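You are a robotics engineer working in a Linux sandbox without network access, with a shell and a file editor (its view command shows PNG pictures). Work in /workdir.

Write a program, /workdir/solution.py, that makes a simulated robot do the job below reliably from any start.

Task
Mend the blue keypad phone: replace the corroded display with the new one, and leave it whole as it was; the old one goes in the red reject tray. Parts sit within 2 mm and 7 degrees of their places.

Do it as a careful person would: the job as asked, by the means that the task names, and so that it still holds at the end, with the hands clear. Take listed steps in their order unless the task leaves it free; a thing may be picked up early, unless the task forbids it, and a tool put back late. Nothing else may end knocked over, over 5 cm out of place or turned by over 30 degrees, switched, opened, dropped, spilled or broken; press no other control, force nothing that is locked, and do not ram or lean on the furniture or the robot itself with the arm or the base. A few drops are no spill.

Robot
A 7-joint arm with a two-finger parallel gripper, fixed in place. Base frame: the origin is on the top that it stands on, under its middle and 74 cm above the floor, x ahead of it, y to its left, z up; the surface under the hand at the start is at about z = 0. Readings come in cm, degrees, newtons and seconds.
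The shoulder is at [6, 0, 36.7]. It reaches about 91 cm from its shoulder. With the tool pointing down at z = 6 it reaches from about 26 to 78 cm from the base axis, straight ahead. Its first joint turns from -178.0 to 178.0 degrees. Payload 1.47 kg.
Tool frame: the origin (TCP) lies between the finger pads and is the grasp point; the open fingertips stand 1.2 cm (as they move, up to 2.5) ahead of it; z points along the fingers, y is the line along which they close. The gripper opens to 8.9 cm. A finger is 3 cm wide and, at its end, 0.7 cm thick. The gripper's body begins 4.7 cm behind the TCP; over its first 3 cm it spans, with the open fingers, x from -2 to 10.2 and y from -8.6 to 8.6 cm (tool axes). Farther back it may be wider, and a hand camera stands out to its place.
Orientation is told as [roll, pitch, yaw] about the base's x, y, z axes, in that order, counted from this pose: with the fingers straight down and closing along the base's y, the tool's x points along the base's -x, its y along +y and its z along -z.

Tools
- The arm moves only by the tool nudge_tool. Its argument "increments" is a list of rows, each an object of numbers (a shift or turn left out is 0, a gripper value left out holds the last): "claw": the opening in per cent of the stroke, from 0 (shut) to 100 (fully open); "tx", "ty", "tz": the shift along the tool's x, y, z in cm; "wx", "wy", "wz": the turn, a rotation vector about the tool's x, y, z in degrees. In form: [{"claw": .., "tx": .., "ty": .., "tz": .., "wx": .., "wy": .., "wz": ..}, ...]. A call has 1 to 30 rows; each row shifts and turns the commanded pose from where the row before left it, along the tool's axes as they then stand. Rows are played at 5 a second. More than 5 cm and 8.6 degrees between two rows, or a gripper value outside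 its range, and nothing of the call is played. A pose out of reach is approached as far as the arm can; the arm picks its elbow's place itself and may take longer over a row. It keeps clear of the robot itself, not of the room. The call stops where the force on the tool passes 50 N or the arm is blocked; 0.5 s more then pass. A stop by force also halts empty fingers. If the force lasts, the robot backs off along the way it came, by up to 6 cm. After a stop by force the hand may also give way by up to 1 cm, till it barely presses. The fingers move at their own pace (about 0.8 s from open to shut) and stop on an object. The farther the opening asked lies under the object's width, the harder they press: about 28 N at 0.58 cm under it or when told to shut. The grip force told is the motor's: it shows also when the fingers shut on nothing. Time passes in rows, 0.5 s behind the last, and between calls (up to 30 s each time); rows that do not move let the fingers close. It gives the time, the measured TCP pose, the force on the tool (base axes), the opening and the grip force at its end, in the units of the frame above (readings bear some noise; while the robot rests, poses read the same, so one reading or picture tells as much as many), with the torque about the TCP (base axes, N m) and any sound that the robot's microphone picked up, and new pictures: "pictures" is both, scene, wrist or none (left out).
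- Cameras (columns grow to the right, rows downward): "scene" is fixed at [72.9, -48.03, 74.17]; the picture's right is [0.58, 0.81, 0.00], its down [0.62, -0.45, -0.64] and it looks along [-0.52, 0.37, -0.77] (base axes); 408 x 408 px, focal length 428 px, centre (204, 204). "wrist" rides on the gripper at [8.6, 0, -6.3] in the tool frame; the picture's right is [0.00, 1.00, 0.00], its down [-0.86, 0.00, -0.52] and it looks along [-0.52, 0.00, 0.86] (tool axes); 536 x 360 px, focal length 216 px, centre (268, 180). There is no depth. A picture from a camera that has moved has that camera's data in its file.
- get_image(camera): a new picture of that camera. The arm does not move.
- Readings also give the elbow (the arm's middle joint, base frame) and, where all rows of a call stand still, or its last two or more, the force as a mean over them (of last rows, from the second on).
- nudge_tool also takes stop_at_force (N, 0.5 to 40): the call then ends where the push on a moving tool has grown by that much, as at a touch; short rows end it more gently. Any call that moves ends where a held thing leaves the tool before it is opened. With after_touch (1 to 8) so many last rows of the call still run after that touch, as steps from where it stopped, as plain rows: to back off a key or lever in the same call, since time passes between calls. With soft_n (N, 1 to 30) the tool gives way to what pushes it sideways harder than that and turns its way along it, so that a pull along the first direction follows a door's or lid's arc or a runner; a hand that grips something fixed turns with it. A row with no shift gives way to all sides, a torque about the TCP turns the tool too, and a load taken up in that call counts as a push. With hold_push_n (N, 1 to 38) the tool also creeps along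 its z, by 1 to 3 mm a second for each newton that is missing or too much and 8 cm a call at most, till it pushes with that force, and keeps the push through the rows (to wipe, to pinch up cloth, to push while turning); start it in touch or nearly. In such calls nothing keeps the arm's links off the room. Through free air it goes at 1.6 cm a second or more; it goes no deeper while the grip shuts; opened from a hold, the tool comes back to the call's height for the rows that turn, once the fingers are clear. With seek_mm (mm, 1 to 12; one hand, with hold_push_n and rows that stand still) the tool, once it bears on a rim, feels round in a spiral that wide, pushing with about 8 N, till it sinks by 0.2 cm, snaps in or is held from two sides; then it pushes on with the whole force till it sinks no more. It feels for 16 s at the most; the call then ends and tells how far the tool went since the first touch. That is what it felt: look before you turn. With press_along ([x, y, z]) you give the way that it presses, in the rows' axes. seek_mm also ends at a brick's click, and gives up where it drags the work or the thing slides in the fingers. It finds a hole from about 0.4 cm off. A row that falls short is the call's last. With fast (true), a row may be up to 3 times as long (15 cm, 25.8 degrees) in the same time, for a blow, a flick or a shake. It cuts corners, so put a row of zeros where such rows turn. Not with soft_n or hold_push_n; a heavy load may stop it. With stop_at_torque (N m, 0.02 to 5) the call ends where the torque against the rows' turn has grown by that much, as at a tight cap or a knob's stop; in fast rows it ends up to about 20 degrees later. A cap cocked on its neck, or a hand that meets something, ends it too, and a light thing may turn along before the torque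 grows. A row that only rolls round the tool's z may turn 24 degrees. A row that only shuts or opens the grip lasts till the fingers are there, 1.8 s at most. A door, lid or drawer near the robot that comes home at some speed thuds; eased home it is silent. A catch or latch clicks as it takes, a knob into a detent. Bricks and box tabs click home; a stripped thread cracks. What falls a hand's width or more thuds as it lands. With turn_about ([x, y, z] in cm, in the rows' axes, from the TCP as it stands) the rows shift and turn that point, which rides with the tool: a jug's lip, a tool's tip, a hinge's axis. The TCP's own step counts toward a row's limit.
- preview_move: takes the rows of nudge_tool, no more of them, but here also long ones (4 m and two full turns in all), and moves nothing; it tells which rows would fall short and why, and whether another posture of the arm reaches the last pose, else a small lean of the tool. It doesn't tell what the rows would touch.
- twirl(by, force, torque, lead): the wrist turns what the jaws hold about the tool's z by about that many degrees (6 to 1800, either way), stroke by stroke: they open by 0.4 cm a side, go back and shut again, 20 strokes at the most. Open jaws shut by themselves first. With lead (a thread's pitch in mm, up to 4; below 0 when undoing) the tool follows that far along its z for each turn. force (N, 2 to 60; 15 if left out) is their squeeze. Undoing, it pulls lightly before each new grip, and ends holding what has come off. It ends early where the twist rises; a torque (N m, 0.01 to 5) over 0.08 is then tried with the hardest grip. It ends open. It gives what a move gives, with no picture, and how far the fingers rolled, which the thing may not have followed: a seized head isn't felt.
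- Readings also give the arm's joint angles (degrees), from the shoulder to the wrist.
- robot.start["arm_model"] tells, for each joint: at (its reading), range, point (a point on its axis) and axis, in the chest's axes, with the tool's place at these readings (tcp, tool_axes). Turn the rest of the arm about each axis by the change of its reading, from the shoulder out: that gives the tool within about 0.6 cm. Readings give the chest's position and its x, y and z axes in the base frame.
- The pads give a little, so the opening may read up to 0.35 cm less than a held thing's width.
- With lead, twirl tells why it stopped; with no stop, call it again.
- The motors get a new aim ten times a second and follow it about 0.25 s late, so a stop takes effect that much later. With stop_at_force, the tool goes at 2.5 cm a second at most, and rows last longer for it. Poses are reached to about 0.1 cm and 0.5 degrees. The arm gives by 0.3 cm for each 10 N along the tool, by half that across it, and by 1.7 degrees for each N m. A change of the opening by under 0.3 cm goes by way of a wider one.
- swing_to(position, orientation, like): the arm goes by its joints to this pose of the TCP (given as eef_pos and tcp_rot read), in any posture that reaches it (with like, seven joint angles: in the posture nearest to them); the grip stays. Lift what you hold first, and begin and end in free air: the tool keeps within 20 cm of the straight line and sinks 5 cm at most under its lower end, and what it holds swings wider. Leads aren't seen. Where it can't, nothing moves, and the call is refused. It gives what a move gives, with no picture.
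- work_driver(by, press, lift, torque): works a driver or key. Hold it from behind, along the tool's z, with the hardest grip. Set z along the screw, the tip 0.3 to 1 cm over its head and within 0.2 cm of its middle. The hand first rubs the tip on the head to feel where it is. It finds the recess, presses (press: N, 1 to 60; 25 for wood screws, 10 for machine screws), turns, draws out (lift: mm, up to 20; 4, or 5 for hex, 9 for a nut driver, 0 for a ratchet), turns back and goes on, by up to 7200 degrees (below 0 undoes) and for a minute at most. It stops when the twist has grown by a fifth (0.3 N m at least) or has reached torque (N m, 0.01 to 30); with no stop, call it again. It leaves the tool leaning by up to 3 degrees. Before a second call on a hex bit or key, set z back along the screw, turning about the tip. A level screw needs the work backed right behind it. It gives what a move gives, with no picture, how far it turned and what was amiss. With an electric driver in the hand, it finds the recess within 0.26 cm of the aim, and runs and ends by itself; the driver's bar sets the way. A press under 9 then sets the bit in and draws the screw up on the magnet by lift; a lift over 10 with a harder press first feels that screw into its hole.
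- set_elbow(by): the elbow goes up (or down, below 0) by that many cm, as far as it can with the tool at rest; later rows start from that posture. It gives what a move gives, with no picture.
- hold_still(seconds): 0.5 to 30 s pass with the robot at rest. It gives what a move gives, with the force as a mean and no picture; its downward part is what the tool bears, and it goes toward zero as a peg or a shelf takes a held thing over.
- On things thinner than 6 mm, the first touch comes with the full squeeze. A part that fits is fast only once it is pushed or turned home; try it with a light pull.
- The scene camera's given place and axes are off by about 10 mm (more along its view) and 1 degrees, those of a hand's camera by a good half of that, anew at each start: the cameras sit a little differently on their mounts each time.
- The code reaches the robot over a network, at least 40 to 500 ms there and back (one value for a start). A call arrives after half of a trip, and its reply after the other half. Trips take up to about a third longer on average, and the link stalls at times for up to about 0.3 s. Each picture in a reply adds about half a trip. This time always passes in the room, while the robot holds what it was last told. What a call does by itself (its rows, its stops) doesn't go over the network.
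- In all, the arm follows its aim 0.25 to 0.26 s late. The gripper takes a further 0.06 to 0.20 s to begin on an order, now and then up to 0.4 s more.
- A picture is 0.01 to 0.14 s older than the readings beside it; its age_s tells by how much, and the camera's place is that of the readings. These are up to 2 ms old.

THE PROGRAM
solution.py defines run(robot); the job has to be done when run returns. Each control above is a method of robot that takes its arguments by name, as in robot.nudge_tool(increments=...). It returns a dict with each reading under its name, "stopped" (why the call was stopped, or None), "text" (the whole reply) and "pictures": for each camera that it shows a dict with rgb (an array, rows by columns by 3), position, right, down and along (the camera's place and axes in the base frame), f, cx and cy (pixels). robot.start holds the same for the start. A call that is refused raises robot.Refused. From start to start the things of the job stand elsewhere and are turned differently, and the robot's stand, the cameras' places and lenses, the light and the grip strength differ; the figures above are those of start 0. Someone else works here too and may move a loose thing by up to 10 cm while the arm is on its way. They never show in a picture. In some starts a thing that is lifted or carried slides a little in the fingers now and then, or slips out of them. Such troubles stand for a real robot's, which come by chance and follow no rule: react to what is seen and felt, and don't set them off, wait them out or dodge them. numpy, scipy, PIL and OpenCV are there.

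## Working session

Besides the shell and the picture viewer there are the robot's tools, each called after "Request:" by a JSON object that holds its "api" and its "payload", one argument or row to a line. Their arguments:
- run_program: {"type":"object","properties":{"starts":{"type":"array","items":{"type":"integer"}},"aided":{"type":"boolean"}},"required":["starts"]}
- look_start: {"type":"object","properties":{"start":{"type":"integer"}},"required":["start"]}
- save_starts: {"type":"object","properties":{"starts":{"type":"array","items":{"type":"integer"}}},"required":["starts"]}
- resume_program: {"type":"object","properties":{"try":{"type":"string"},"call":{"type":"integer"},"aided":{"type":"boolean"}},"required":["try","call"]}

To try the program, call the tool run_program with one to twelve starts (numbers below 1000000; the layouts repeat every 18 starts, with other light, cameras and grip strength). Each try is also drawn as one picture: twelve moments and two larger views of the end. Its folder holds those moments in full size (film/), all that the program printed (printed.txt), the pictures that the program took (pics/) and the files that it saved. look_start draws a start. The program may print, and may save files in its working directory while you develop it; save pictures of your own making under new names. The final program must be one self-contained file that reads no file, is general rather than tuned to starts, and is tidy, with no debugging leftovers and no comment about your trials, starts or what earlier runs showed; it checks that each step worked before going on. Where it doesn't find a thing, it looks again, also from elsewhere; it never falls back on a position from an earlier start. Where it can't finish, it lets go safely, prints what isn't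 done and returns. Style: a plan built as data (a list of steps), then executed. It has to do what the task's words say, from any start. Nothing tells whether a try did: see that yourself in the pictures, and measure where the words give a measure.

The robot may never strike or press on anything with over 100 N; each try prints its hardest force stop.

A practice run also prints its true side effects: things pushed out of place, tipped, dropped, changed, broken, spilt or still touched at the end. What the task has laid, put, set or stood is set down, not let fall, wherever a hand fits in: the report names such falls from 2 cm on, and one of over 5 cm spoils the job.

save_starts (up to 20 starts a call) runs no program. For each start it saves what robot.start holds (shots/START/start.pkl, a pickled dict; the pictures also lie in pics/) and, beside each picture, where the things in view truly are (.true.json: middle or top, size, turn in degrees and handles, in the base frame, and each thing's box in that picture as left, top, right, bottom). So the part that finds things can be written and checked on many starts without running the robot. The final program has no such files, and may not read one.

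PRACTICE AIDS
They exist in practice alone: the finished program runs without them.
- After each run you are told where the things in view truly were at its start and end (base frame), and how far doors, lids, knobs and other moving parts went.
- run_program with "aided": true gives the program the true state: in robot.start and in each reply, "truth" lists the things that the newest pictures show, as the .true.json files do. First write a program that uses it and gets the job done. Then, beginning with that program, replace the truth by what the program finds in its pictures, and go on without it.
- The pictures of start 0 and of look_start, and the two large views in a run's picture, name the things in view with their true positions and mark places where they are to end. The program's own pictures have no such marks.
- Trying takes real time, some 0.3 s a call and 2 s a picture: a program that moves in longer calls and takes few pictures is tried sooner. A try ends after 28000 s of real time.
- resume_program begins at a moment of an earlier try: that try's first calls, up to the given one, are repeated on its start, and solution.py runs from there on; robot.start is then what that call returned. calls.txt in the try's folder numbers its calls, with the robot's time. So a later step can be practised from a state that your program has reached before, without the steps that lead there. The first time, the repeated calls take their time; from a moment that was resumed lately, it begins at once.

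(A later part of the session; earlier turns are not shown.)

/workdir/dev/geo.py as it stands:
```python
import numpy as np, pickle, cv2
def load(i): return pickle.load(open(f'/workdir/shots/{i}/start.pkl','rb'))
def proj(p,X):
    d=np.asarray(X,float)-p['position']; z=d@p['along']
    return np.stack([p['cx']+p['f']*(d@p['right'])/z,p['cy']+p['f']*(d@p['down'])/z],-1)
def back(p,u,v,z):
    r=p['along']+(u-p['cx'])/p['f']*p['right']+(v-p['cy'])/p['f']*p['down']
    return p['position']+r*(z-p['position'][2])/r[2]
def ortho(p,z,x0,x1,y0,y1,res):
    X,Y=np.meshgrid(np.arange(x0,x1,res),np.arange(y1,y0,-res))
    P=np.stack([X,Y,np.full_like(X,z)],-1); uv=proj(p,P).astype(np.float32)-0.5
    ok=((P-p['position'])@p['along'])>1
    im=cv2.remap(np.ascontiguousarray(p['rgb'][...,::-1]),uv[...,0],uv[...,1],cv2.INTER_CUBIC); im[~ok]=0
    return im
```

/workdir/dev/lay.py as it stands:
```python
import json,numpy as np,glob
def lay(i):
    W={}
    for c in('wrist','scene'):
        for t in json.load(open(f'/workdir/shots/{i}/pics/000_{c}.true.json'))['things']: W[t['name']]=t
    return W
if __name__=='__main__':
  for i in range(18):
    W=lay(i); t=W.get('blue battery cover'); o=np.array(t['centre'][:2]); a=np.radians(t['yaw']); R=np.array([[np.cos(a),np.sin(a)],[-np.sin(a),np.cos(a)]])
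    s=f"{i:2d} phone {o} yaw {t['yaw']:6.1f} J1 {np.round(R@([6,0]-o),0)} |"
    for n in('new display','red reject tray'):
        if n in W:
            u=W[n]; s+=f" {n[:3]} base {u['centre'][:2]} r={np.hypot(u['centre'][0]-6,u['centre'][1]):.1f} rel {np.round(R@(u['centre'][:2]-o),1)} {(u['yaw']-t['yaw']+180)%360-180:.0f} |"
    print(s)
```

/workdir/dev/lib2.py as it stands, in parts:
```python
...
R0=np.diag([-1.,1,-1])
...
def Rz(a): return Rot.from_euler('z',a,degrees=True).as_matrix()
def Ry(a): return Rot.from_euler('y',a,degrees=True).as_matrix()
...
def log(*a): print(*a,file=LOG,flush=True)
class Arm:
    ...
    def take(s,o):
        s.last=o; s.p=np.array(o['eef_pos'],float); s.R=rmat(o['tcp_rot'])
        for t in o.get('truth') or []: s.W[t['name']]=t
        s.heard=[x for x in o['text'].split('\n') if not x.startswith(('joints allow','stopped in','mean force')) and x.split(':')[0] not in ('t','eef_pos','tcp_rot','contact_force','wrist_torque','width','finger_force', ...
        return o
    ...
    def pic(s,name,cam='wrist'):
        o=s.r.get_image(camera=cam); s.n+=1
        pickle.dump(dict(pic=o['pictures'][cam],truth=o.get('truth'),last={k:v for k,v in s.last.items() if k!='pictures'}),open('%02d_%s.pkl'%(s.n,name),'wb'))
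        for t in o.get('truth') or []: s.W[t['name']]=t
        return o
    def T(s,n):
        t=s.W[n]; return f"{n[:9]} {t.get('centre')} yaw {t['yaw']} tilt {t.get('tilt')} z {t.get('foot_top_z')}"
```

View /workdir/a.png

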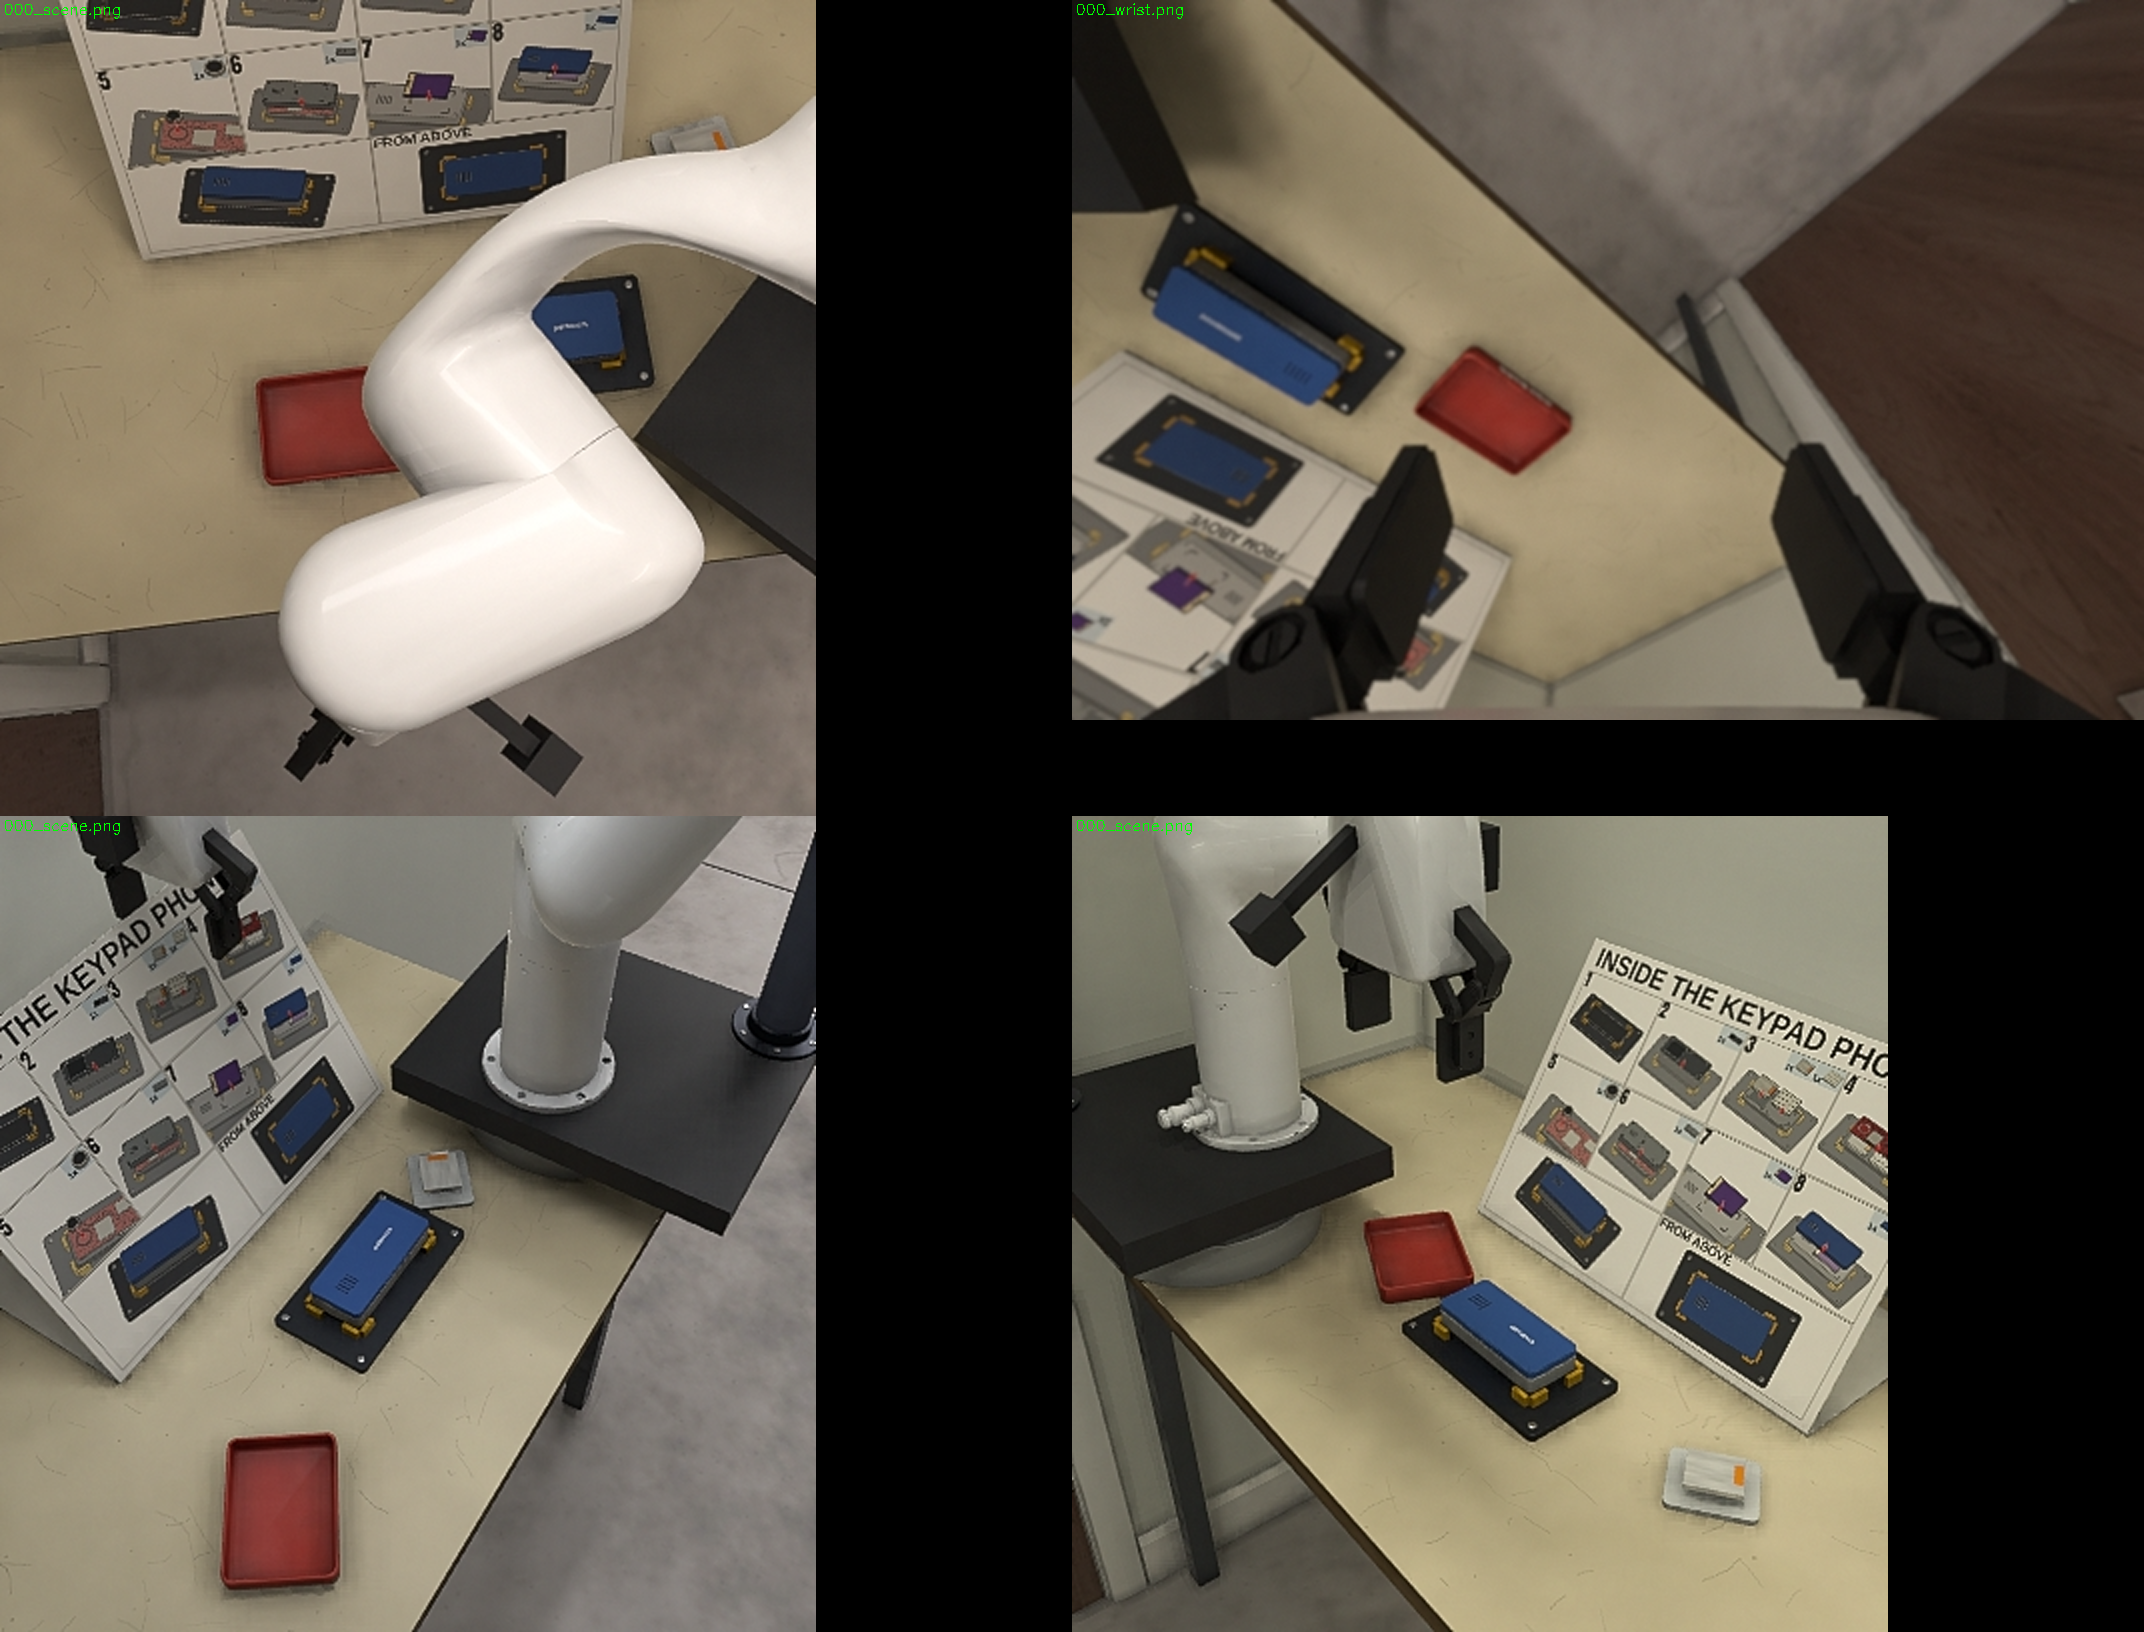

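```bash
cd /workdir; python3 - <<'E'
import sys; sys.path.insert(0,'dev')
from lay import *
for i in range(18):
    W=lay(i); t=W.get('blue battery cover'); o=np.array(t['centre'][:2]); a=np.radians(t['yaw']); R=np.array([[np.cos(a),np.sin(a)],[-np.sin(a),np.cos(a)]])
    u=W.get('leaflet')
    if u: print(i,np.round(R@(u['centre'][:2]-o),1),u['size'],u['yaw']-t['yaw'],end=' | ')
from geo import *
import itertools
def box(c,h,R=np.eye(3)): return np.array([c+R@(np.array(s)*h) for s in itertools.product((-1,1),repeat=3)])
C=np.array([[0,1,0],[-.8556,0,-.5176],[-.5176,0,.8556]]).T
B=[box(np.array([8.6,0,-6.3])-C[:,2]*1.7,np.array([1.5,1.5,1.5]),C)]
for s in(-1,1):
    B+= [box(np.array([0,s*(4.45+.35),1.22-2]),np.array([1.5,.35,2])),box(np.array([0,s*7.05,-4.9]),np.array([1.5,1.5,1.5]))]
B+=[box(np.array([0,0,-6.2]),np.array([2,4,1.5])),box(np.array([0,0,-11.3]),np.array([3.8,5.2,3.6])),box(np.array([-5,0,-11]),np.array([1.5,2.2,2.2]))]
ims=[]
for i in(11,10,0,1,4,6):
    s=load(i); p=s['pictures']['scene']; R=np.diag([-1.,1,-1]); t=np.array(s['eef_pos'])
    c=proj(p,t+R@[2,0,-7]); k=600/(p['f']*30/np.linalg.norm(t+[0,0,7]-p['position']))
    M=np.array([[k,0,300-k*(c[0]-.5)],[0,k,300-k*(c[1]-.5)]]); im=cv2.warpAffine(np.ascontiguousarray(p['rgb'][...,::-1]),M,(600,600),flags=cv2.INTER_CUBIC)
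    for b in B:
        uv=(proj(p,t+b@R.T)-c)*k+300
        for m in range(8):
            for d in(1,2,4):
                if not m&d: cv2.line(im,tuple(uv[m].astype(int)),tuple(uv[m|d].astype(int)),(0,255,0),1)
    ims.append(im)
cv2.imwrite('a.png',np.vstack([np.hstack(ims[:3]),np.hstack(ims[3:])]))
E
```

```text
0 [ 1.  21.2] [42.0, 19.3, 26.5] 0.0 | 2 [-1.9 22.3] [42.0, 19.3, 26.5] 0.0 | 3 [-0.4 21.6] [42.0, 19.3, 26.5] 0.0 | 5 [-1.8 21.6] [42.0, 19.3, 26.5] 1.0 | 6 [-0.1 22.4] [42.0, 19.3, 26.5] 0.0 | 7 [-6.8 21.5] [42.0, 19.3, 26.5] 0.0 | 8 [-1.8 22.3] [42.0, 19.3, 26.5] -1.0 | 10 [-0.1 22.4] [42.0, 19.3, 26.5] 0.0 | 11 [ 1.1 22.2] [42.0, 19.3, 26.5] 0.0 | 13 [-4.9 21.8] [42.0, 19.3, 26.5] -1.0 | 14 [ 3.3 22.3] [42.0, 19.3, 26.5] 1.0 | 15 [ 0.1 22.3] [42.0, 19.3, 26.5] 0.0 | 16 [ 0.  22.4] [42.0, 19.3, 26.5] 0.0 | 17 [ 0.1 22. ] [42.0, 19.3, 26.5] -1.0 | 
```

View /workdir/a.png

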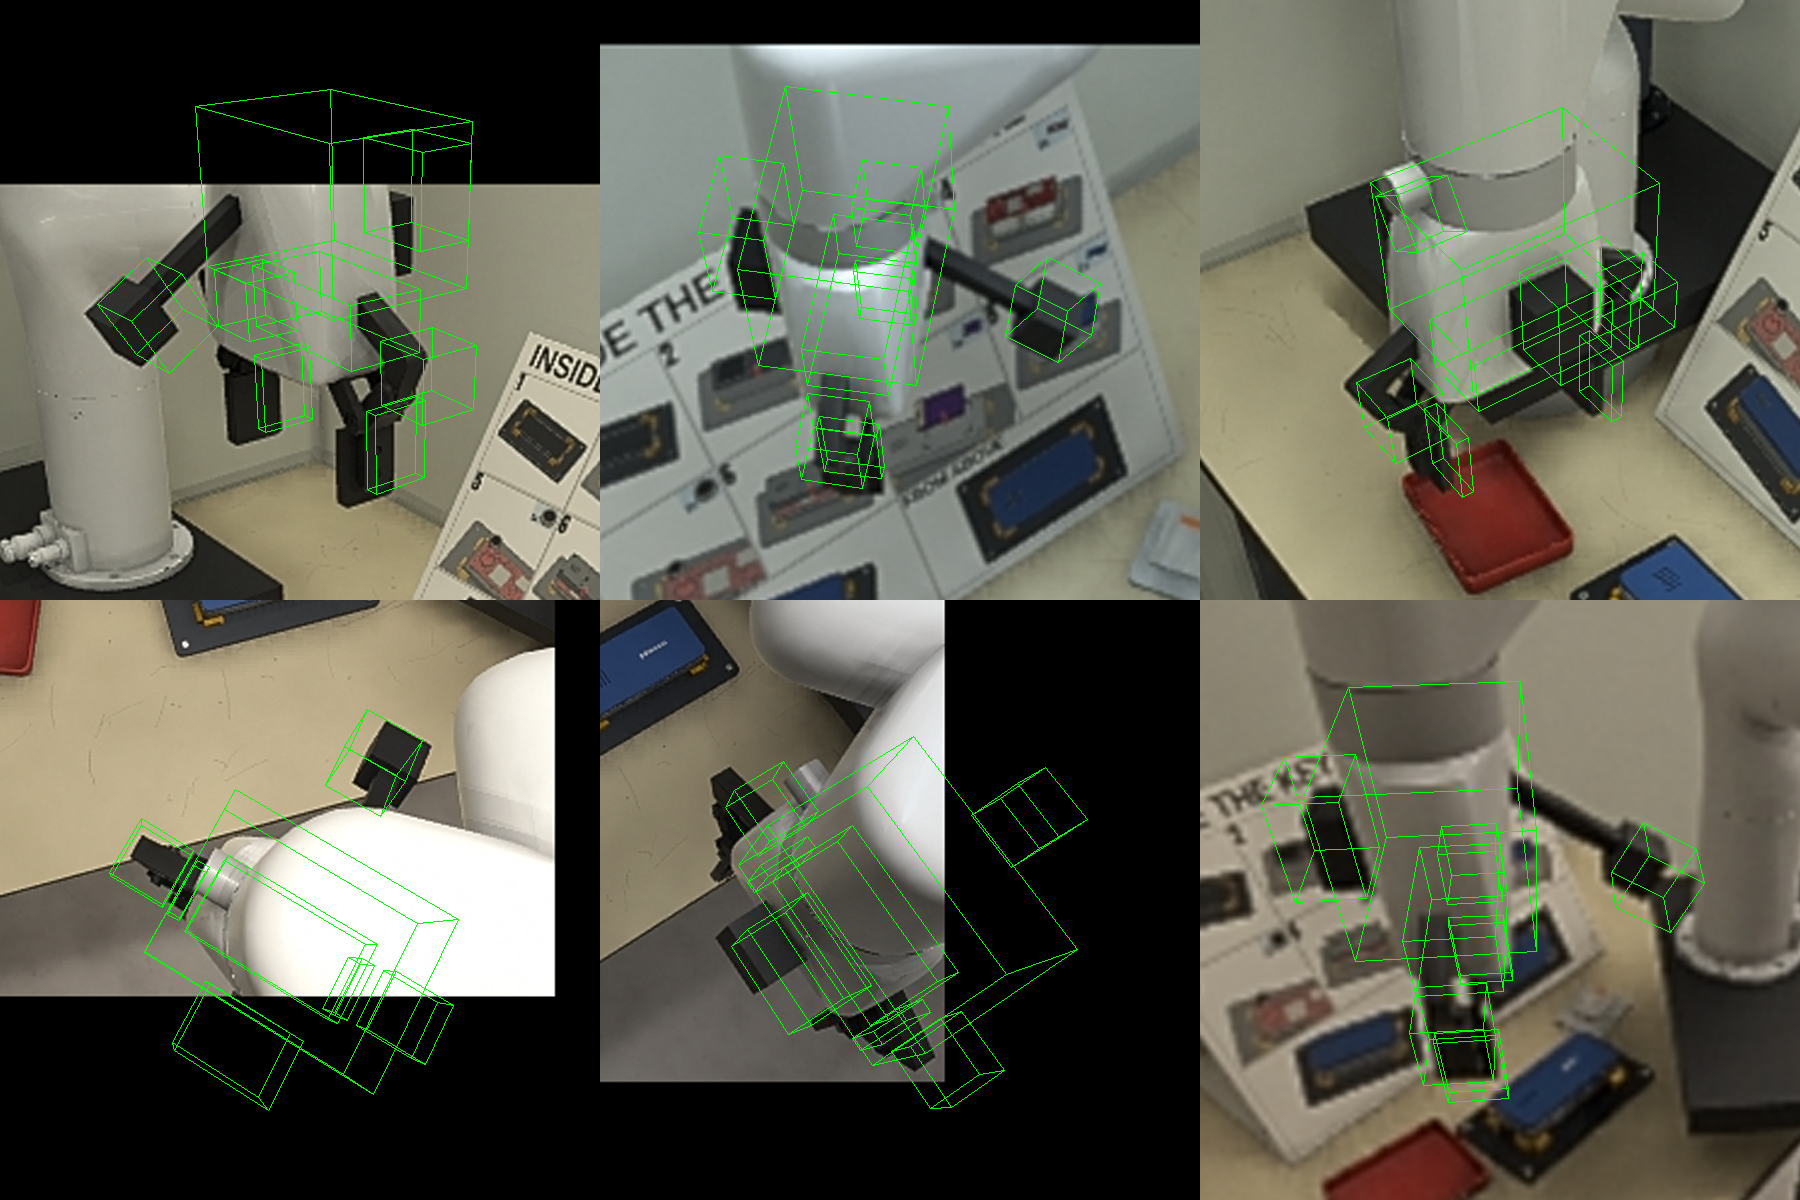

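```bash
cd /workdir; cat >> dev/lib2.py <<'E'
N0=np.diag([1.,-1,-1])
def polar(p,R):
    b=np.degrees(np.arctan2(p[1],p[0]-6)); return np.r_[b,np.hypot(p[0]-6,p[1]),p[2],Rot.from_matrix(Rz(-b)@R@N0).as_rotvec(degrees=True)]
def unpolar(u):
    return np.array([6,0,0])+Rz(u[0])@[u[1],0,u[2]],Rz(u[0])@Rot.from_rotvec(u[3:],degrees=True).as_matrix()@N0
def prows(poses,step=4.,astep=7.5):
    out=[]
    for (p0,R0_),(p1,R1) in zip(poses,poses[1:]):
        u0,u1=polar(p0,R0_),polar(p1,R1); d=u1-u0
        n=int(np.ceil(max(1e-6,np.linalg.norm([np.radians(d[0])*max(u0[1],u1[1]),d[1],d[2]])/step,(np.linalg.norm(d[3:]+[0,0,d[0]]))/astep)))
        pa,Ra=p0,R0_
        for i in range(1,n+1):
            pb,Rb=unpolar(u0+d*i/n); t=Ra.T@(pb-pa); w=Rot.from_matrix(Ra.T@Rb).as_rotvec(degrees=True)
            out.append(dict(zip(('tx','ty','tz','wx','wy','wz'),map(float,np.r_[t,w])))); pa,Ra=pb,Rb
    return out
def travel(a,*poses,**k):
    rows=prows([(a.p,a.R)]+list(poses),**k)
    while rows:
        a.take(a.r.nudge_tool(increments=rows[:30])); rows=rows[30:]
        if a.last['stopped'] or a.heard: log('   STOP',a.last['stopped'],a.heard)
    log('at',a.p,'err',a.p-poses[-1][0],a.last['joint angles'],a.last['elbow'])
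E
cat > dev/e15.py <<'E'
import time
def run(robot):
    a=Arm(robot)
    t=a.W['blue battery cover']; o=np.array(t['centre'][:2]+[0.]); Rp=Rz(t['yaw'])
    R=min([Rp@R0,Rp@Rz(180)@R0],key=lambda R:np.linalg.norm(polar(o,R)[3:]))
    u=polar(a.p,a.R); u[2]=max(u[2],32); v=polar(o,R); v[1]=max(v[1],31); v[2]=u[2]; w=v.copy(); w[2]=20
    travel(a,unpolar(u),unpolar(v),unpolar(w)); a.pic('s0')
    travel(a,(o+[0,0,12],R)); a.pic('s1')
    t=a.W['new display']; c=np.array(t['centre'][:2]+[1.45]); log(t)
    for k in range(4):
        for lean in(0,10,20,30,40):
            Rg=Rz(t['yaw']+90*k)@R0; psi=polar(c,Rg)[5]
            Rg=Rg@Ry(-lean if abs(psi)<90 else lean)
            p=c-Rg[:,2]*2.4+[0,0,.5*np.sin(np.radians(lean))]
            q=p-Rg[:,2]*3
            t0=time.time(); r=robot.preview_move(increments=prows([(a.p,a.R),(q,Rg),(p,Rg)],step=8,astep=25))
            log(k,'psi %.0f'%psi,lean,'%.1fs'%(time.time()-t0),r['text'][-150:].replace('\n',' ') if r['would fall short'] else 'OK')
E
cat dev/lib2.py dev/e15.py > solution.py
```

```text
(no output)
```

Request:
{"api": "run_program", "payload": {
  "starts": [17,10,9,4],
  "aided": true
}}

```text
start 17: the program crashed; ended at 9 s after 8 calls; force stops 0; side effects: none; picture: runs/020_start17/film.png
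truly, at the start (base frame, cm): new display middle [16.7, -5.6, 1.6], turned -141.0 degrees; phone fascia middle [30.0, -5.0, 2.2], turned 180.0 degrees; grey inner housing middle [30.0, -5.0, 2.7], turned 180.0 degrees; blue battery cover middle [30.0, -5.0, 3.7], turned 180.0 degrees; tray top [52.8, 1.4, 0.4], turned -145.0 degrees; leaflet middle [29.9, -27.0, 13.3], turned 179.0 degrees; small parts board middle [16.6, -5.6, 0.7], turned -141.0 degrees
truly, at the end (base frame, cm): new display middle [16.7, -5.6, 1.6], turned -141.0 degrees; phone fascia middle [30.0, -5.0, 2.2], turned 180.0 degrees; grey inner housing middle [30.0, -5.0, 2.7], turned 180.0 degrees; blue battery cover middle [30.0, -5.0, 3.7], turned 180.0 degrees; tray top [52.8, 1.4, 0.4], turned -145.0 degrees; small parts board middle [16.6, -5.6, 0.7], turned -141.0 degrees; leaflet middle [29.9, -27.0, 13.3], turned 179.0 degrees; red reject tray middle [52.8, 1.4, 1.0], turned -145.0 degrees
Traceback (most recent call last):
  File "solution.py", line 92, in run
    log(k,'psi %.0f'%psi,lean,'%.1fs'%(time.time()-t0),r['text'][-150:].replace('\n',' ') if r['would fall short'] else 'OK')
                                                                                             ~^^^^^^^^^^^^^^^^^^^^
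KeyError: 'would fall short'

start 10: the program crashed; ended at 12 s after 13 calls; force stops 0; side effects: none; picture: runs/020_start10/film.png
truly, at the start (base frame, cm): new display middle [18.1, 2.0, 1.6], turned -104.0 degrees; grey inner housing middle [24.7, 17.7, 2.7], turned -135.0 degrees; blue battery cover middle [24.7, 17.7, 3.7], turned -135.0 degrees; tray top [37.7, 37.7, 0.4], turned -112.0 degrees; leaflet middle [40.6, 1.9, 13.3], turned -135.0 degrees; small parts board middle [18.1, 2.0, 0.7], turned -104.0 degrees; red reject tray middle [37.7, 37.7, 1.0], turned -112.0 degrees
truly, at the end (base frame, cm): new display middle [18.1, 2.0, 1.6], turned -104.0 degrees; phone fascia middle [24.7, 17.7, 2.2], turned -135.0 degrees; grey inner housing middle [24.7, 17.7, 2.7], turned -135.0 degrees; blue battery cover middle [24.7, 17.7, 3.7], turned -135.0 degrees; tray top [37.7, 37.7, 0.4], turned -112.0 degrees; small parts board middle [18.1, 2.0, 0.7], turned -104.0 degrees; leaflet middle [40.6, 1.9, 13.3], turned -135.0 degrees; red reject tray middle [37.7, 37.7, 1.0], turned -112.0 degrees
Traceback (most recent call last):
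  File "solution.py", line 92, in run
    log(k,'psi %.0f'%psi,lean,'%.1fs'%(time.time()-t0),r['text'][-150:].replace('\n',' ') if r['would fall short'] else 'OK')
                                                                                             ~^^^^^^^^^^^^^^^^^^^^
KeyError: 'would fall short'

start 9: the program crashed; ended at 7 s after 5 calls; force stops 0; side effects: none; picture: runs/020_start9/film.png
truly, at the start (base frame, cm): new display middle [24.3, -4.7, 1.6], turned -125.0 degrees; phone fascia middle [24.7, 17.7, 2.2], turned -135.0 degrees; grey inner housing middle [24.7, 17.7, 2.7], turned -135.0 degrees; blue battery cover middle [24.7, 17.7, 3.7], turned -135.0 degrees; tray top [34.0, 34.5, 0.4], turned -135.0 degrees; red reject tray middle [34.0, 34.5, 1.0], turned -135.0 degrees
truly, at the end (base frame, cm): grey inner housing middle [24.7, 17.7, 2.7], turned -135.0 degrees; blue battery cover middle [24.7, 17.7, 3.7], turned -135.0 degrees; tray top [34.0, 34.5, 0.4], turned -135.0 degrees; red reject tray middle [34.0, 34.5, 1.0], turned -135.0 degrees; leaflet middle [48.8, 11.6, 13.3], turned -134.0 degrees; small parts board middle [24.3, -4.7, 0.7], turned -125.0 degrees
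Traceback (most recent call last):
  File "solution.py", line 92, in run
    log(k,'psi %.0f'%psi,lean,'%.1fs'%(time.time()-t0),r['text'][-150:].replace('\n',' ') if r['would fall short'] else 'OK')
                                                                                             ~^^^^^^^^^^^^^^^^^^^^
KeyError: 'would fall short'

start 4: the program crashed; ended at 10 s after 20 calls; force stops 0; side effects: none; picture: runs/020_start4/film.png
truly, at the start (base frame, cm): new display middle [7.0, -16.1, 1.6], turned 178.0 degrees; phone fascia middle [25.0, -10.0, 2.2], turned 180.0 degrees; grey inner housing middle [25.0, -10.0, 2.7], turned 180.0 degrees; blue battery cover middle [25.0, -10.0, 3.7], turned 180.0 degrees; tray top [49.4, -13.5, 0.4], turned 162.0 degrees
truly, at the end (base frame, cm): new display middle [7.0, -16.1, 1.6], turned 178.0 degrees; grey inner housing middle [25.0, -10.0, 2.7], turned 180.0 degrees; blue battery cover middle [25.0, -10.0, 3.7], turned 180.0 degrees; tray top [49.4, -13.5, 0.4], turned 162.0 degrees; leaflet middle [25.7, -32.0, 13.3], turned 178.0 degrees; small parts board middle [7.0, -16.1, 0.7], turned 178.0 degrees; red reject tray middle [49.4, -13.5, 1.0], turned 162.0 degrees
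Traceback (most recent call last):
  File "solution.py", line 92, in run
    log(k,'psi %.0f'%psi,lean,'%.1fs'%(time.time()-t0),r['text'][-150:].replace('\n',' ') if r['would fall short'] else 'OK')
                                                                                             ~^^^^^^^^^^^^^^^^^^^^
KeyError: 'would fall short'
```

```bash
cd /workdir; sed -i "s/r\['text'\]\[-150:\].replace('\\\\n',' ') if r\['would fall short'\] else 'OK'/r['would fall short'][:110] if 'would fall short' in r else 'OK'/" dev/e15.py; tail -1 dev/e15.py; cat dev/lib2.py dev/e15.py > solution.py
```

```text
            log(k,'psi %.0f'%psi,lean,'%.1fs'%(time.time()-t0),r['would fall short'][:110] if 'would fall short' in r else 'OK')
```

Request:
{"api": "run_program", "payload": {
  "starts": [17,10,9,4],
  "aided": true
}}

```text
start 17: the program ran to its end; ended at 12 s after 24 calls; force stops 0; side effects: none; picture: runs/021_start17/film.png
truly, at the start (base frame, cm): new display middle [16.7, -5.6, 1.6], turned -141.0 degrees; phone fascia middle [30.0, -5.0, 2.2], turned 180.0 degrees; grey inner housing middle [30.0, -5.0, 2.7], turned 180.0 degrees; blue battery cover middle [30.0, -5.0, 3.7], turned 180.0 degrees; tray top [52.8, 1.4, 0.4], turned -145.0 degrees; leaflet middle [29.9, -27.0, 13.3], turned 179.0 degrees; small parts board middle [16.6, -5.6, 0.7], turned -141.0 degrees
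truly, at the end (base frame, cm): new display middle [16.7, -5.6, 1.6], turned -141.0 degrees; phone fascia middle [30.0, -5.0, 2.2], turned 180.0 degrees; grey inner housing middle [30.0, -5.0, 2.7], turned 180.0 degrees; blue battery cover middle [30.0, -5.0, 3.7], turned 180.0 degrees; tray top [52.8, 1.4, 0.4], turned -145.0 degrees; small parts board middle [16.6, -5.6, 0.7], turned -141.0 degrees; leaflet middle [29.9, -27.0, 13.3], turned 179.0 degrees; red reject tray middle [52.8, 1.4, 1.0], turned -145.0 degrees

start 10: the program ran to its end; ended at 16 s after 24 calls; force stops 0; side effects: none; picture: runs/021_start10/film.png
truly, at the start (base frame, cm): new display middle [18.1, 2.0, 1.6], turned -104.0 degrees; grey inner housing middle [24.7, 17.7, 2.7], turned -135.0 degrees; blue battery cover middle [24.7, 17.7, 3.7], turned -135.0 degrees; tray top [37.7, 37.7, 0.4], turned -112.0 degrees; leaflet middle [40.6, 1.9, 13.3], turned -135.0 degrees; small parts board middle [18.1, 2.0, 0.7], turned -104.0 degrees; red reject tray middle [37.7, 37.7, 1.0], turned -112.0 degrees
truly, at the end (base frame, cm): new display middle [18.1, 2.0, 1.6], turned -104.0 degrees; phone fascia middle [24.7, 17.7, 2.2], turned -135.0 degrees; grey inner housing middle [24.7, 17.7, 2.7], turned -135.0 degrees; blue battery cover middle [24.7, 17.7, 3.7], turned -135.0 degrees; tray top [37.7, 37.7, 0.4], turned -112.0 degrees; small parts board middle [18.1, 2.0, 0.7], turned -104.0 degrees; leaflet middle [40.6, 1.9, 13.3], turned -135.0 degrees; red reject tray middle [37.7, 37.7, 1.0], turned -112.0 degrees

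start 9: the program ran to its end; ended at 9 s after 24 calls; force stops 0; side effects: none; picture: runs/021_start9/film.png
truly, at the start (base frame, cm): new display middle [24.3, -4.7, 1.6], turned -125.0 degrees; phone fascia middle [24.7, 17.7, 2.2], turned -135.0 degrees; grey inner housing middle [24.7, 17.7, 2.7], turned -135.0 degrees; blue battery cover middle [24.7, 17.7, 3.7], turned -135.0 degrees; tray top [34.0, 34.5, 0.4], turned -135.0 degrees; red reject tray middle [34.0, 34.5, 1.0], turned -135.0 degrees
truly, at the end (base frame, cm): grey inner housing middle [24.7, 17.7, 2.7], turned -135.0 degrees; blue battery cover middle [24.7, 17.7, 3.7], turned -135.0 degrees; tray top [34.0, 34.5, 0.4], turned -135.0 degrees; red reject tray middle [34.0, 34.5, 1.0], turned -135.0 degrees; leaflet middle [48.8, 11.6, 13.3], turned -134.0 degrees; small parts board middle [24.3, -4.7, 0.7], turned -125.0 degrees

start 4: the program ran to its end; ended at 11 s after 24 calls; force stops 0; side effects: none; picture: runs/021_start4/film.png
truly, at the start (base frame, cm): new display middle [7.0, -16.1, 1.6], turned 178.0 degrees; phone fascia middle [25.0, -10.0, 2.2], turned 180.0 degrees; grey inner housing middle [25.0, -10.0, 2.7], turned 180.0 degrees; blue battery cover middle [25.0, -10.0, 3.7], turned 180.0 degrees; tray top [49.4, -13.5, 0.4], turned 162.0 degrees
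truly, at the end (base frame, cm): new display middle [7.0, -16.1, 1.6], turned 178.0 degrees; grey inner housing middle [25.0, -10.0, 2.7], turned 180.0 degrees; blue battery cover middle [25.0, -10.0, 3.7], turned 180.0 degrees; tray top [49.4, -13.5, 0.4], turned 162.0 degrees; leaflet middle [25.7, -32.0, 13.3], turned 178.0 degrees; small parts board middle [7.0, -16.1, 0.7], turned 178.0 degrees; red reject tray middle [49.4, -13.5, 1.0], turned 162.0 degrees
```

```bash
cd /workdir; for s in 17 10 9 4; do echo == $s; grep -v "^{" runs/021_start$s/log.txt | cut -c1-130; done
```

```text
== 17
at [36.3  -6.37 20.04] err [-0.05 -0.05  0.04] [-5.7, -18.8, -6.6, 159.0, -3.3, 39.9, -9.5] [1.44, -0.3, 66.17]
at [30.07 -5.04 11.92] err [ 0.07 -0.04 -0.08] [-6.6, -13.2, -6.8, 174.0, -4.6, 19.2, -8.8] [4.34, -0.37, 66.28]
0 psi 67 0 0.5s row 2, 3 (row 2: joint 4 at its end (1 is at the shoulder); short by 5.2 cm and 14.0 degrees; no clear posture
0 psi 67 10 0.5s row 2, 3 (row 2: joint 4 at its end (1 is at the shoulder); short by 1.9 cm and 5.0 degrees; no clear posture 
0 psi 67 20 0.5s row 3 (row 3: the arm would meet the robot's body; short by 2.1 cm and 1.0 degrees; no clear posture reaches t
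0 psi 67 30 0.3s OK
0 psi 67 40 0.3s OK
1 psi 157 0 0.7s row 4, 5, 6, 7 (row 4: joint 4 at its end (1 is at the shoulder); short by 0.5 cm and 4.0 degrees; no clear po
1 psi 157 10 0.6s row 5, 6, 7 (row 5: the arm would meet the robot's body; short by 0.5 cm and 5.0 degrees; no clear posture rea
1 psi 157 20 0.7s row 6, 7 (row 6: the arm would meet the robot's body; short by 1.9 cm and 19.0 degrees; no clear posture reach
1 psi 157 30 0.6s row 6, 7 (row 6: the arm would meet the robot's body; short by 1.0 cm and 10.0 degrees; no clear posture reach
1 psi 157 40 0.6s row 7 (row 7: the arm would meet the robot's body; short by 0.9 cm and 0.0 degrees; no clear posture reaches t
2 psi -113 0 0.5s row 4, 5, 6, 7 (row 4: joint 4 at its end (1 is at the shoulder); short by 0.4 cm and 3.0 degrees; no clear po
2 psi -113 10 0.5s row 5, 6, 7 (row 5: the arm would meet the robot's body; short by 2.2 cm and 24.0 degrees; no clear posture re
2 psi -113 20 0.6s row 5, 6, 7 (row 5: the arm would meet the robot's body; short by 1.6 cm and 18.0 degrees; no clear posture re
2 psi -113 30 0.5s OK
2 psi -113 40 0.5s OK
3 psi -23 0 0.4s row 2, 3, 4 (row 2: joint 4 at its end (1 is at the shoulder); short by 0.5 cm and 1.0 degrees; no clear postu
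3 psi -23 10 0.5s row 3, 4 (row 3: the arm would meet the robot's body; short by 1.5 cm and 6.0 degrees; no clear posture reache
3 psi -23 20 0.5s row 3, 4 (row 3: the arm would meet the robot's body; short by 1.0 cm and 4.0 degrees; no clear posture reache
3 psi -23 30 0.5s row 3, 4 (row 3: the arm would meet the robot's body; short by 0.4 cm and 2.0 degrees; no clear posture reache
3 psi -23 40 0.9s row 4 (row 4: the arm would meet the robot's body; short by 0.9 cm and 0.0 degrees; no clear posture reaches t
== 10
at [28.66 21.23 19.97] err [ 0.15 -0.08 -0.03] [32.6, -18.7, 11.4, 158.8, 5.3, 39.8, -5.7] [1.82, -1.62, 65.9]
at [24.52 17.9  11.92] err [-0.18  0.2  -0.08] [33.9, -11.0, 12.3, 171.7, 7.7, 19.1, -6.4] [4.67, 0.46, 66.2]
0 psi 67 0 0.6s row 3, 4 (row 3: joint 4 at its end (1 is at the shoulder); short by 5.3 cm and 10.0 degrees; no clear posture
0 psi 67 10 0.7s row 3, 4 (row 3: the arm would meet the robot's body; short by 2.5 cm and 5.0 degrees; no clear posture reache
0 psi 67 20 0.7s row 3, 4 (row 3: the arm would meet the robot's body; short by 2.2 cm and 5.0 degrees; no clear posture reache
0 psi 67 30 0.6s row 3, 4 (row 3: the arm would meet the robot's body; short by 2.2 cm and 6.0 degrees; no clear posture reache
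0 psi 67 40 0.5s row 3, 4 (row 3: the arm would meet the robot's body; short by 2.5 cm and 9.0 degrees; no clear posture reache
1 psi 157 0 0.7s row 4, 5, 6 (row 4: joint 4 at its end (1 is at the shoulder); short by 2.0 cm and 13.0 degrees; no clear post
1 psi 157 10 0.7s row 5, 6 (row 5: the arm would meet the robot's body; short by 1.3 cm and 10.0 degrees; no clear posture reach
1 psi 157 20 1.1s row 6 (row 6: the arm can't take that pose from this posture; short by 3.0 cm and 2.0 degrees; no clear postur
1 psi 157 30 0.4s OK
1 psi 157 40 0.4s OK
2 psi -113 0 0.8s row 5, 6, 7 (row 5: the arm would meet the robot's body; short by 2.6 cm and 23.0 degrees; no clear posture re
2 psi -113 10 0.8s row 5, 6, 7 (row 5: the arm would meet the robot's body; short by 2.1 cm and 18.0 degrees; no clear posture re
2 psi -113 20 0.9s row 6, 7 (row 6: the arm would meet the robot's body; short by 2.0 cm and 20.0 degrees; no clear posture reach
2 psi -113 30 0.6s row 7, 8 (row 7: the arm would meet the robot's body; short by 2.1 cm and 21.0 degrees; no clear posture reach
2 psi -113 40 0.6s row 6, 7, 8 (row 6: the arm would meet the robot's body; short by 0.4 cm and 4.0 degrees; no clear posture rea
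3 psi -23 0 0.6s row 3, 4 (row 3: joint 4 at its end (1 is at the shoulder); short by 5.3 cm and 18.0 degrees; no clear posture
3 psi -23 10 0.5s row 4 (row 4: the arm would meet the robot's body; short by 0.7 cm and 0.0 degrees; no clear posture reaches t
3 psi -23 20 0.3s OK
3 psi -23 30 0.4s OK
3 psi -23 40 0.3s OK
== 9
at [28.54 21.46 20.21] err [0.03 0.15 0.21] [41.1, -18.7, 2.8, 158.7, 1.0, 40.1, -2.0] [2.4, -2.41, 66.33]
at [24.72 17.41 11.93] err [ 0.02 -0.29 -0.07] [41.0, -11.2, 2.4, 172.1, 2.2, 19.1, -3.8] [5.47, -0.4, 66.51]
0 psi 69 0 0.2s OK
0 psi 69 10 0.3s OK
0 psi 69 20 0.2s OK
0 psi 69 30 0.2s OK
0 psi 69 40 0.2s OK
1 psi 159 0 0.3s OK
1 psi 159 10 0.6s OK
1 psi 159 20 0.3s OK
1 psi 159 30 0.3s OK
1 psi 159 40 0.3s OK
2 psi -111 0 0.8s OK
2 psi -111 10 0.7s OK
2 psi -111 20 0.3s OK
2 psi -111 30 0.3s OK
2 psi -111 40 0.3s OK
3 psi -21 0 0.2s OK
3 psi -21 10 0.2s OK
3 psi -21 20 0.3s OK
3 psi -21 30 0.3s OK
3 psi -21 40 0.2s OK
== 4
at [ 33.42 -14.54  20.08] err [-0.01 -0.1   0.08] [-2.4, -20.6, -27.2, 158.5, -14.3, 41.0, -17.1] [-0.02, -1.95, 65.8]
at [ 25.16 -10.01  11.89] err [ 0.16 -0.01 -0.11] [-11.0, -20.8, -26.1, 178.9, -25.0, 21.9, -12.2] [-0.41, -1.07, 65.66]
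0 psi 84 0 0.6s row 2, 3, 4 (row 2: the arm would meet the robot's body; short by 2.6 cm and 0.0 degrees; no clear posture rea
0 psi 84 10 0.5s row 2, 3, 4 (row 2: the arm would meet the robot's body; short by 1.9 cm and 1.0 degrees; no clear posture rea
0 psi 84 20 0.6s row 2, 3, 4 (row 2: the arm would meet the robot's body; short by 1.3 cm and 1.0 degrees; no clear posture rea
0 psi 84 30 0.6s row 2, 3, 4 (row 2: the arm would meet the robot's body; short by 0.8 cm and 1.0 degrees; no clear posture rea
0 psi 84 40 0.5s row 3, 4 (row 3: the arm would meet the robot's body; short by 5.7 cm and 14.0 degrees; no clear posture reach
1 psi 174 0 0.5s row 2, 3, 4, 5 (row 2: the arm would meet the robot's body; short by 2.2 cm and 9.0 degrees; no clear posture 
1 psi 174 10 0.6s row 2, 3, 4, 5 (row 2: the arm would meet the robot's body; short by 2.0 cm and 8.0 degrees; another posture o
1 psi 174 20 0.7s row 2, 3, 4, 5 (row 2: the arm would meet the robot's body; short by 1.8 cm and 8.0 degrees; another posture o
1 psi 174 30 0.5s row 2, 3, 4, 5 (row 2: the arm would meet the robot's body; short by 1.6 cm and 7.0 degrees; another posture o
1 psi 174 40 0.6s row 2, 3, 4, 5 (row 2: the arm would meet the robot's body; short by 1.0 cm and 4.0 degrees; another posture o
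2 psi -96 0 0.8s row 5, 6, 7, 8, 9 (row 5: the arm would meet the robot's body; short by 0.5 cm and 4.0 degrees; no clear postu
2 psi -96 10 0.8s row 5, 6, 7, 8, 9 (row 5: the arm would meet the robot's body; short by 1.0 cm and 9.0 degrees; no clear postu
2 psi -96 20 0.7s row 5, 6, 7, 8, 9 (row 5: the arm would meet the robot's body; short by 1.5 cm and 15.0 degrees; no clear post
2 psi -96 30 0.8s row 5, 6, 7, 8, 9 (row 5: the arm would meet the robot's body; short by 1.8 cm and 18.0 degrees; no clear post
2 psi -96 40 0.8s row 5, 6, 7, 8, 9 (row 5: the arm would meet the robot's body; short by 2.1 cm and 22.0 degrees; no clear post
3 psi -6 0 0.4s OK
3 psi -6 10 0.5s OK
3 psi -6 20 0.3s OK
3 psi -6 30 0.3s OK
3 psi -6 40 0.3s OK
```

```bash
cd /workdir; cat > dev/col.py <<'E'
import sys,glob; sys.path.insert(0,'/workdir/dev')
from calib0 import *
from lay import lay
def Rz(a): return Rot.from_euler('z',a,degrees=True).as_matrix()
def samp(p,c,yaw,x0,x1,y0,y1,z):
    X,Y=np.meshgrid(np.linspace(x0,x1,14),np.linspace(y0,y1,10)); P=np.c_[X.ravel(),Y.ravel(),X.ravel()*0+z]@Rz(yaw).T+[c[0],c[1],0]
    uv=proj(p,P).astype(int); ok=(uv[:,0]>=0)&(uv[:,0]<p['rgb'].shape[1])&(uv[:,1]>=0)&(uv[:,1]<p['rgb'].shape[0])&((P-p['position'])@p['along']>1)
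    return p['rgb'][uv[ok,1],uv[ok,0]].astype(float) if ok.mean()>.5 else None
def feat(c):
    l=np.log(c+8.); return np.stack([l[...,0]-l[...,1],l[...,2]-l[...,1],l.mean(-1)],-1)
if __name__=='__main__':
  for i in range(18):
    s=load(i);W=lay(i);t=W['blue battery cover']
    for cam in('wrist',):
        p=s['pictures'][cam]
        tb=samp(p,t['centre'],t['yaw'],-9,5,-14,-7,0)
        if tb is None: continue
        T=np.median(feat(tb),0); out=f"{i:2d} {cam[0]} table {np.median(tb,0)} {T[:2].round(2)} sd {np.std(feat(tb),0).round(2)}"
        for n,a in dict(blue=(t,-2,2,-1.5,1.5,4.1),tray=(W.get('red reject tray'),-2,2,-1.5,1.5,.4),disp=(W['new display'],-1.3,.3,-1,1,1.8),floor=(t,-5,5,-30,-26,0),dark=(t,-8,8,-4.3,-3.7,.8)).items():
            if a[0] is None: continue
            c=samp(p,a[0]['centre'],a[0]['yaw'],*a[1:])
            if c is not None: out+=f" {n} {(np.median(feat(c),0)-T).round(2)}"
        print(out)
E
python3 dev/col.py | sed 's/  */ /g'
```

```text
 0 w table [175. 156. 123.] [ 0.11 -0.22] sd [0. 0.01 0.05] blue [-0.43 0.63 -0.6 ] disp [-0.05 0.12 0.18] floor [-0.02 0.12 -0.19] dark [-0.09 0.22 -1.02]
 2 w table [190. 176. 145.] [ 0.07 -0.19] sd [0. 0.01 0.03] blue [-0.42 0.62 -0.71] tray [ 0.87 0.04 -0.74] disp [-0.05 0.12 -0.25] floor [-0.03 0.13 -0.45] dark [-0.21 0.46 -0.72]
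 3 w table [168. 156.5 128. ] [ 0.07 -0.19] sd [0.02 0.03 0.55] blue [-0.44 0.64 -0.73] tray [ 0.92 0.02 -0.81] disp [-0.05 0.12 -0.23] floor [-0.04 0.12 -1.06] dark [-0.44 0.64 -0.75]
 4 w table [163. 150. 122.] [ 0.08 -0.2 ] sd [0. 0.01 0.04] blue [-0.45 0.65 -0.64] floor [-0.02 0.14 -0.24] dark [-0.1 0.26 -1.22]
 5 w table [173. 152. 120.] [ 0.12 -0.23] sd [0.05 0.11 0.15] blue [-0.44 0.64 -0.69] tray [ 0.92 0.03 -0.81] floor [-0.04 0.15 -0.33] dark [-0.4 0.63 -0.69]
 6 w table [93. 84.5 64.5] [ 0.09 -0.24] sd [0.01 0.01 0.1 ] blue [-0.44 0.64 -0.4 ] tray [ 0.87 0.06 -0.42] disp [-0.06 0.15 0.29] dark [-0.12 0.27 -1.12]
 7 w table [177. 167.5 142. ] [ 0.05 -0.16] sd [0. 0.01 0.03] blue [-0.4 0.61 -0.69] tray [ 0.87 0.04 -0.74] disp [-0.05 0.12 -0.17] floor [-0.02 0.12 -0.3 ] dark [-0.26 0.49 -0.78]
 8 w table [160. 151. 123.] [ 0.06 -0.19] sd [0. 0.01 0.03] blue [-0.39 0.6 -0.68] tray [ 0.89 0.04 -0.81] disp [-0.06 0.12 -0.3 ] floor [-0.03 0.14 -0.36] dark [-0.35 0.58 -0.7 ]
 9 w table [154. 139. 108.5] [ 0.1 -0.23] sd [0.01 0.01 0.08] blue [-0.45 0.66 -0.66] tray [ 0.89 0.04 -0.67] floor [-0.02 0.14 -0.25] dark [-0.1 0.26 -1.44]
11 w table [185. 174. 136.5] [ 0.06 -0.23] sd [0.01 0.01 0.06] blue [-0.42 0.64 -0.48] tray [ 0.85 0.05 -0.68] disp [-0.06 0.15 0.28] dark [-0.11 0.27 -0.97]
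12 w table [147. 131.5 100. ] [ 0.11 -0.25] sd [0.01 0.01 0.04] tray [ 0.86 0.06 -0.52] floor [-0.03 0.16 0.05]
13 w table [153. 148. 119.] [ 0.03 -0.2 ] sd [0.19 0.28 0.34] blue [-0.44 0.65 -0.69] disp [-0.05 0.13 -0.29] floor [-0.03 0.12 -1.41] dark [-0.43 0.64 -0.69]
14 w table [178. 167. 137.] [ 0.06 -0.19] sd [0. 0.01 0.03] blue [-0.42 0.62 -0.72] tray [ 0.91 0.02 -0.81] disp [-0.05 0.11 -0.33] floor [-0.03 0.13 -0.37] dark [-0.42 0.62 -0.71]
15 w table [170. 159. 130.] [ 0.06 -0.19] sd [0. 0.01 0.03] blue [-0.36 0.59 -0.67] tray [ 0.92 0.02 -0.84] floor [-0.02 0.12 -0.31] dark [-0.36 0.59 -0.69]
16 w table [182. 167.5 138. ] [ 0.08 -0.19] sd [0. 0.01 0.03] blue [-0.32 0.56 -0.65] disp [-0.05 0.13 0.04] floor [-0.02 0.13 -0.27] dark [-0.09 0.23 -0.9 ]
17 w table [219. 211.5 184. ] [ 0.04 -0.13] sd [0. 0. 0.03] blue [-0.42 0.63 -0.7 ] disp [-0.05 0.13 -0.22] floor [-0.02 0.12 -0.45] dark [-0.43 0.62 -0.7 ]
```

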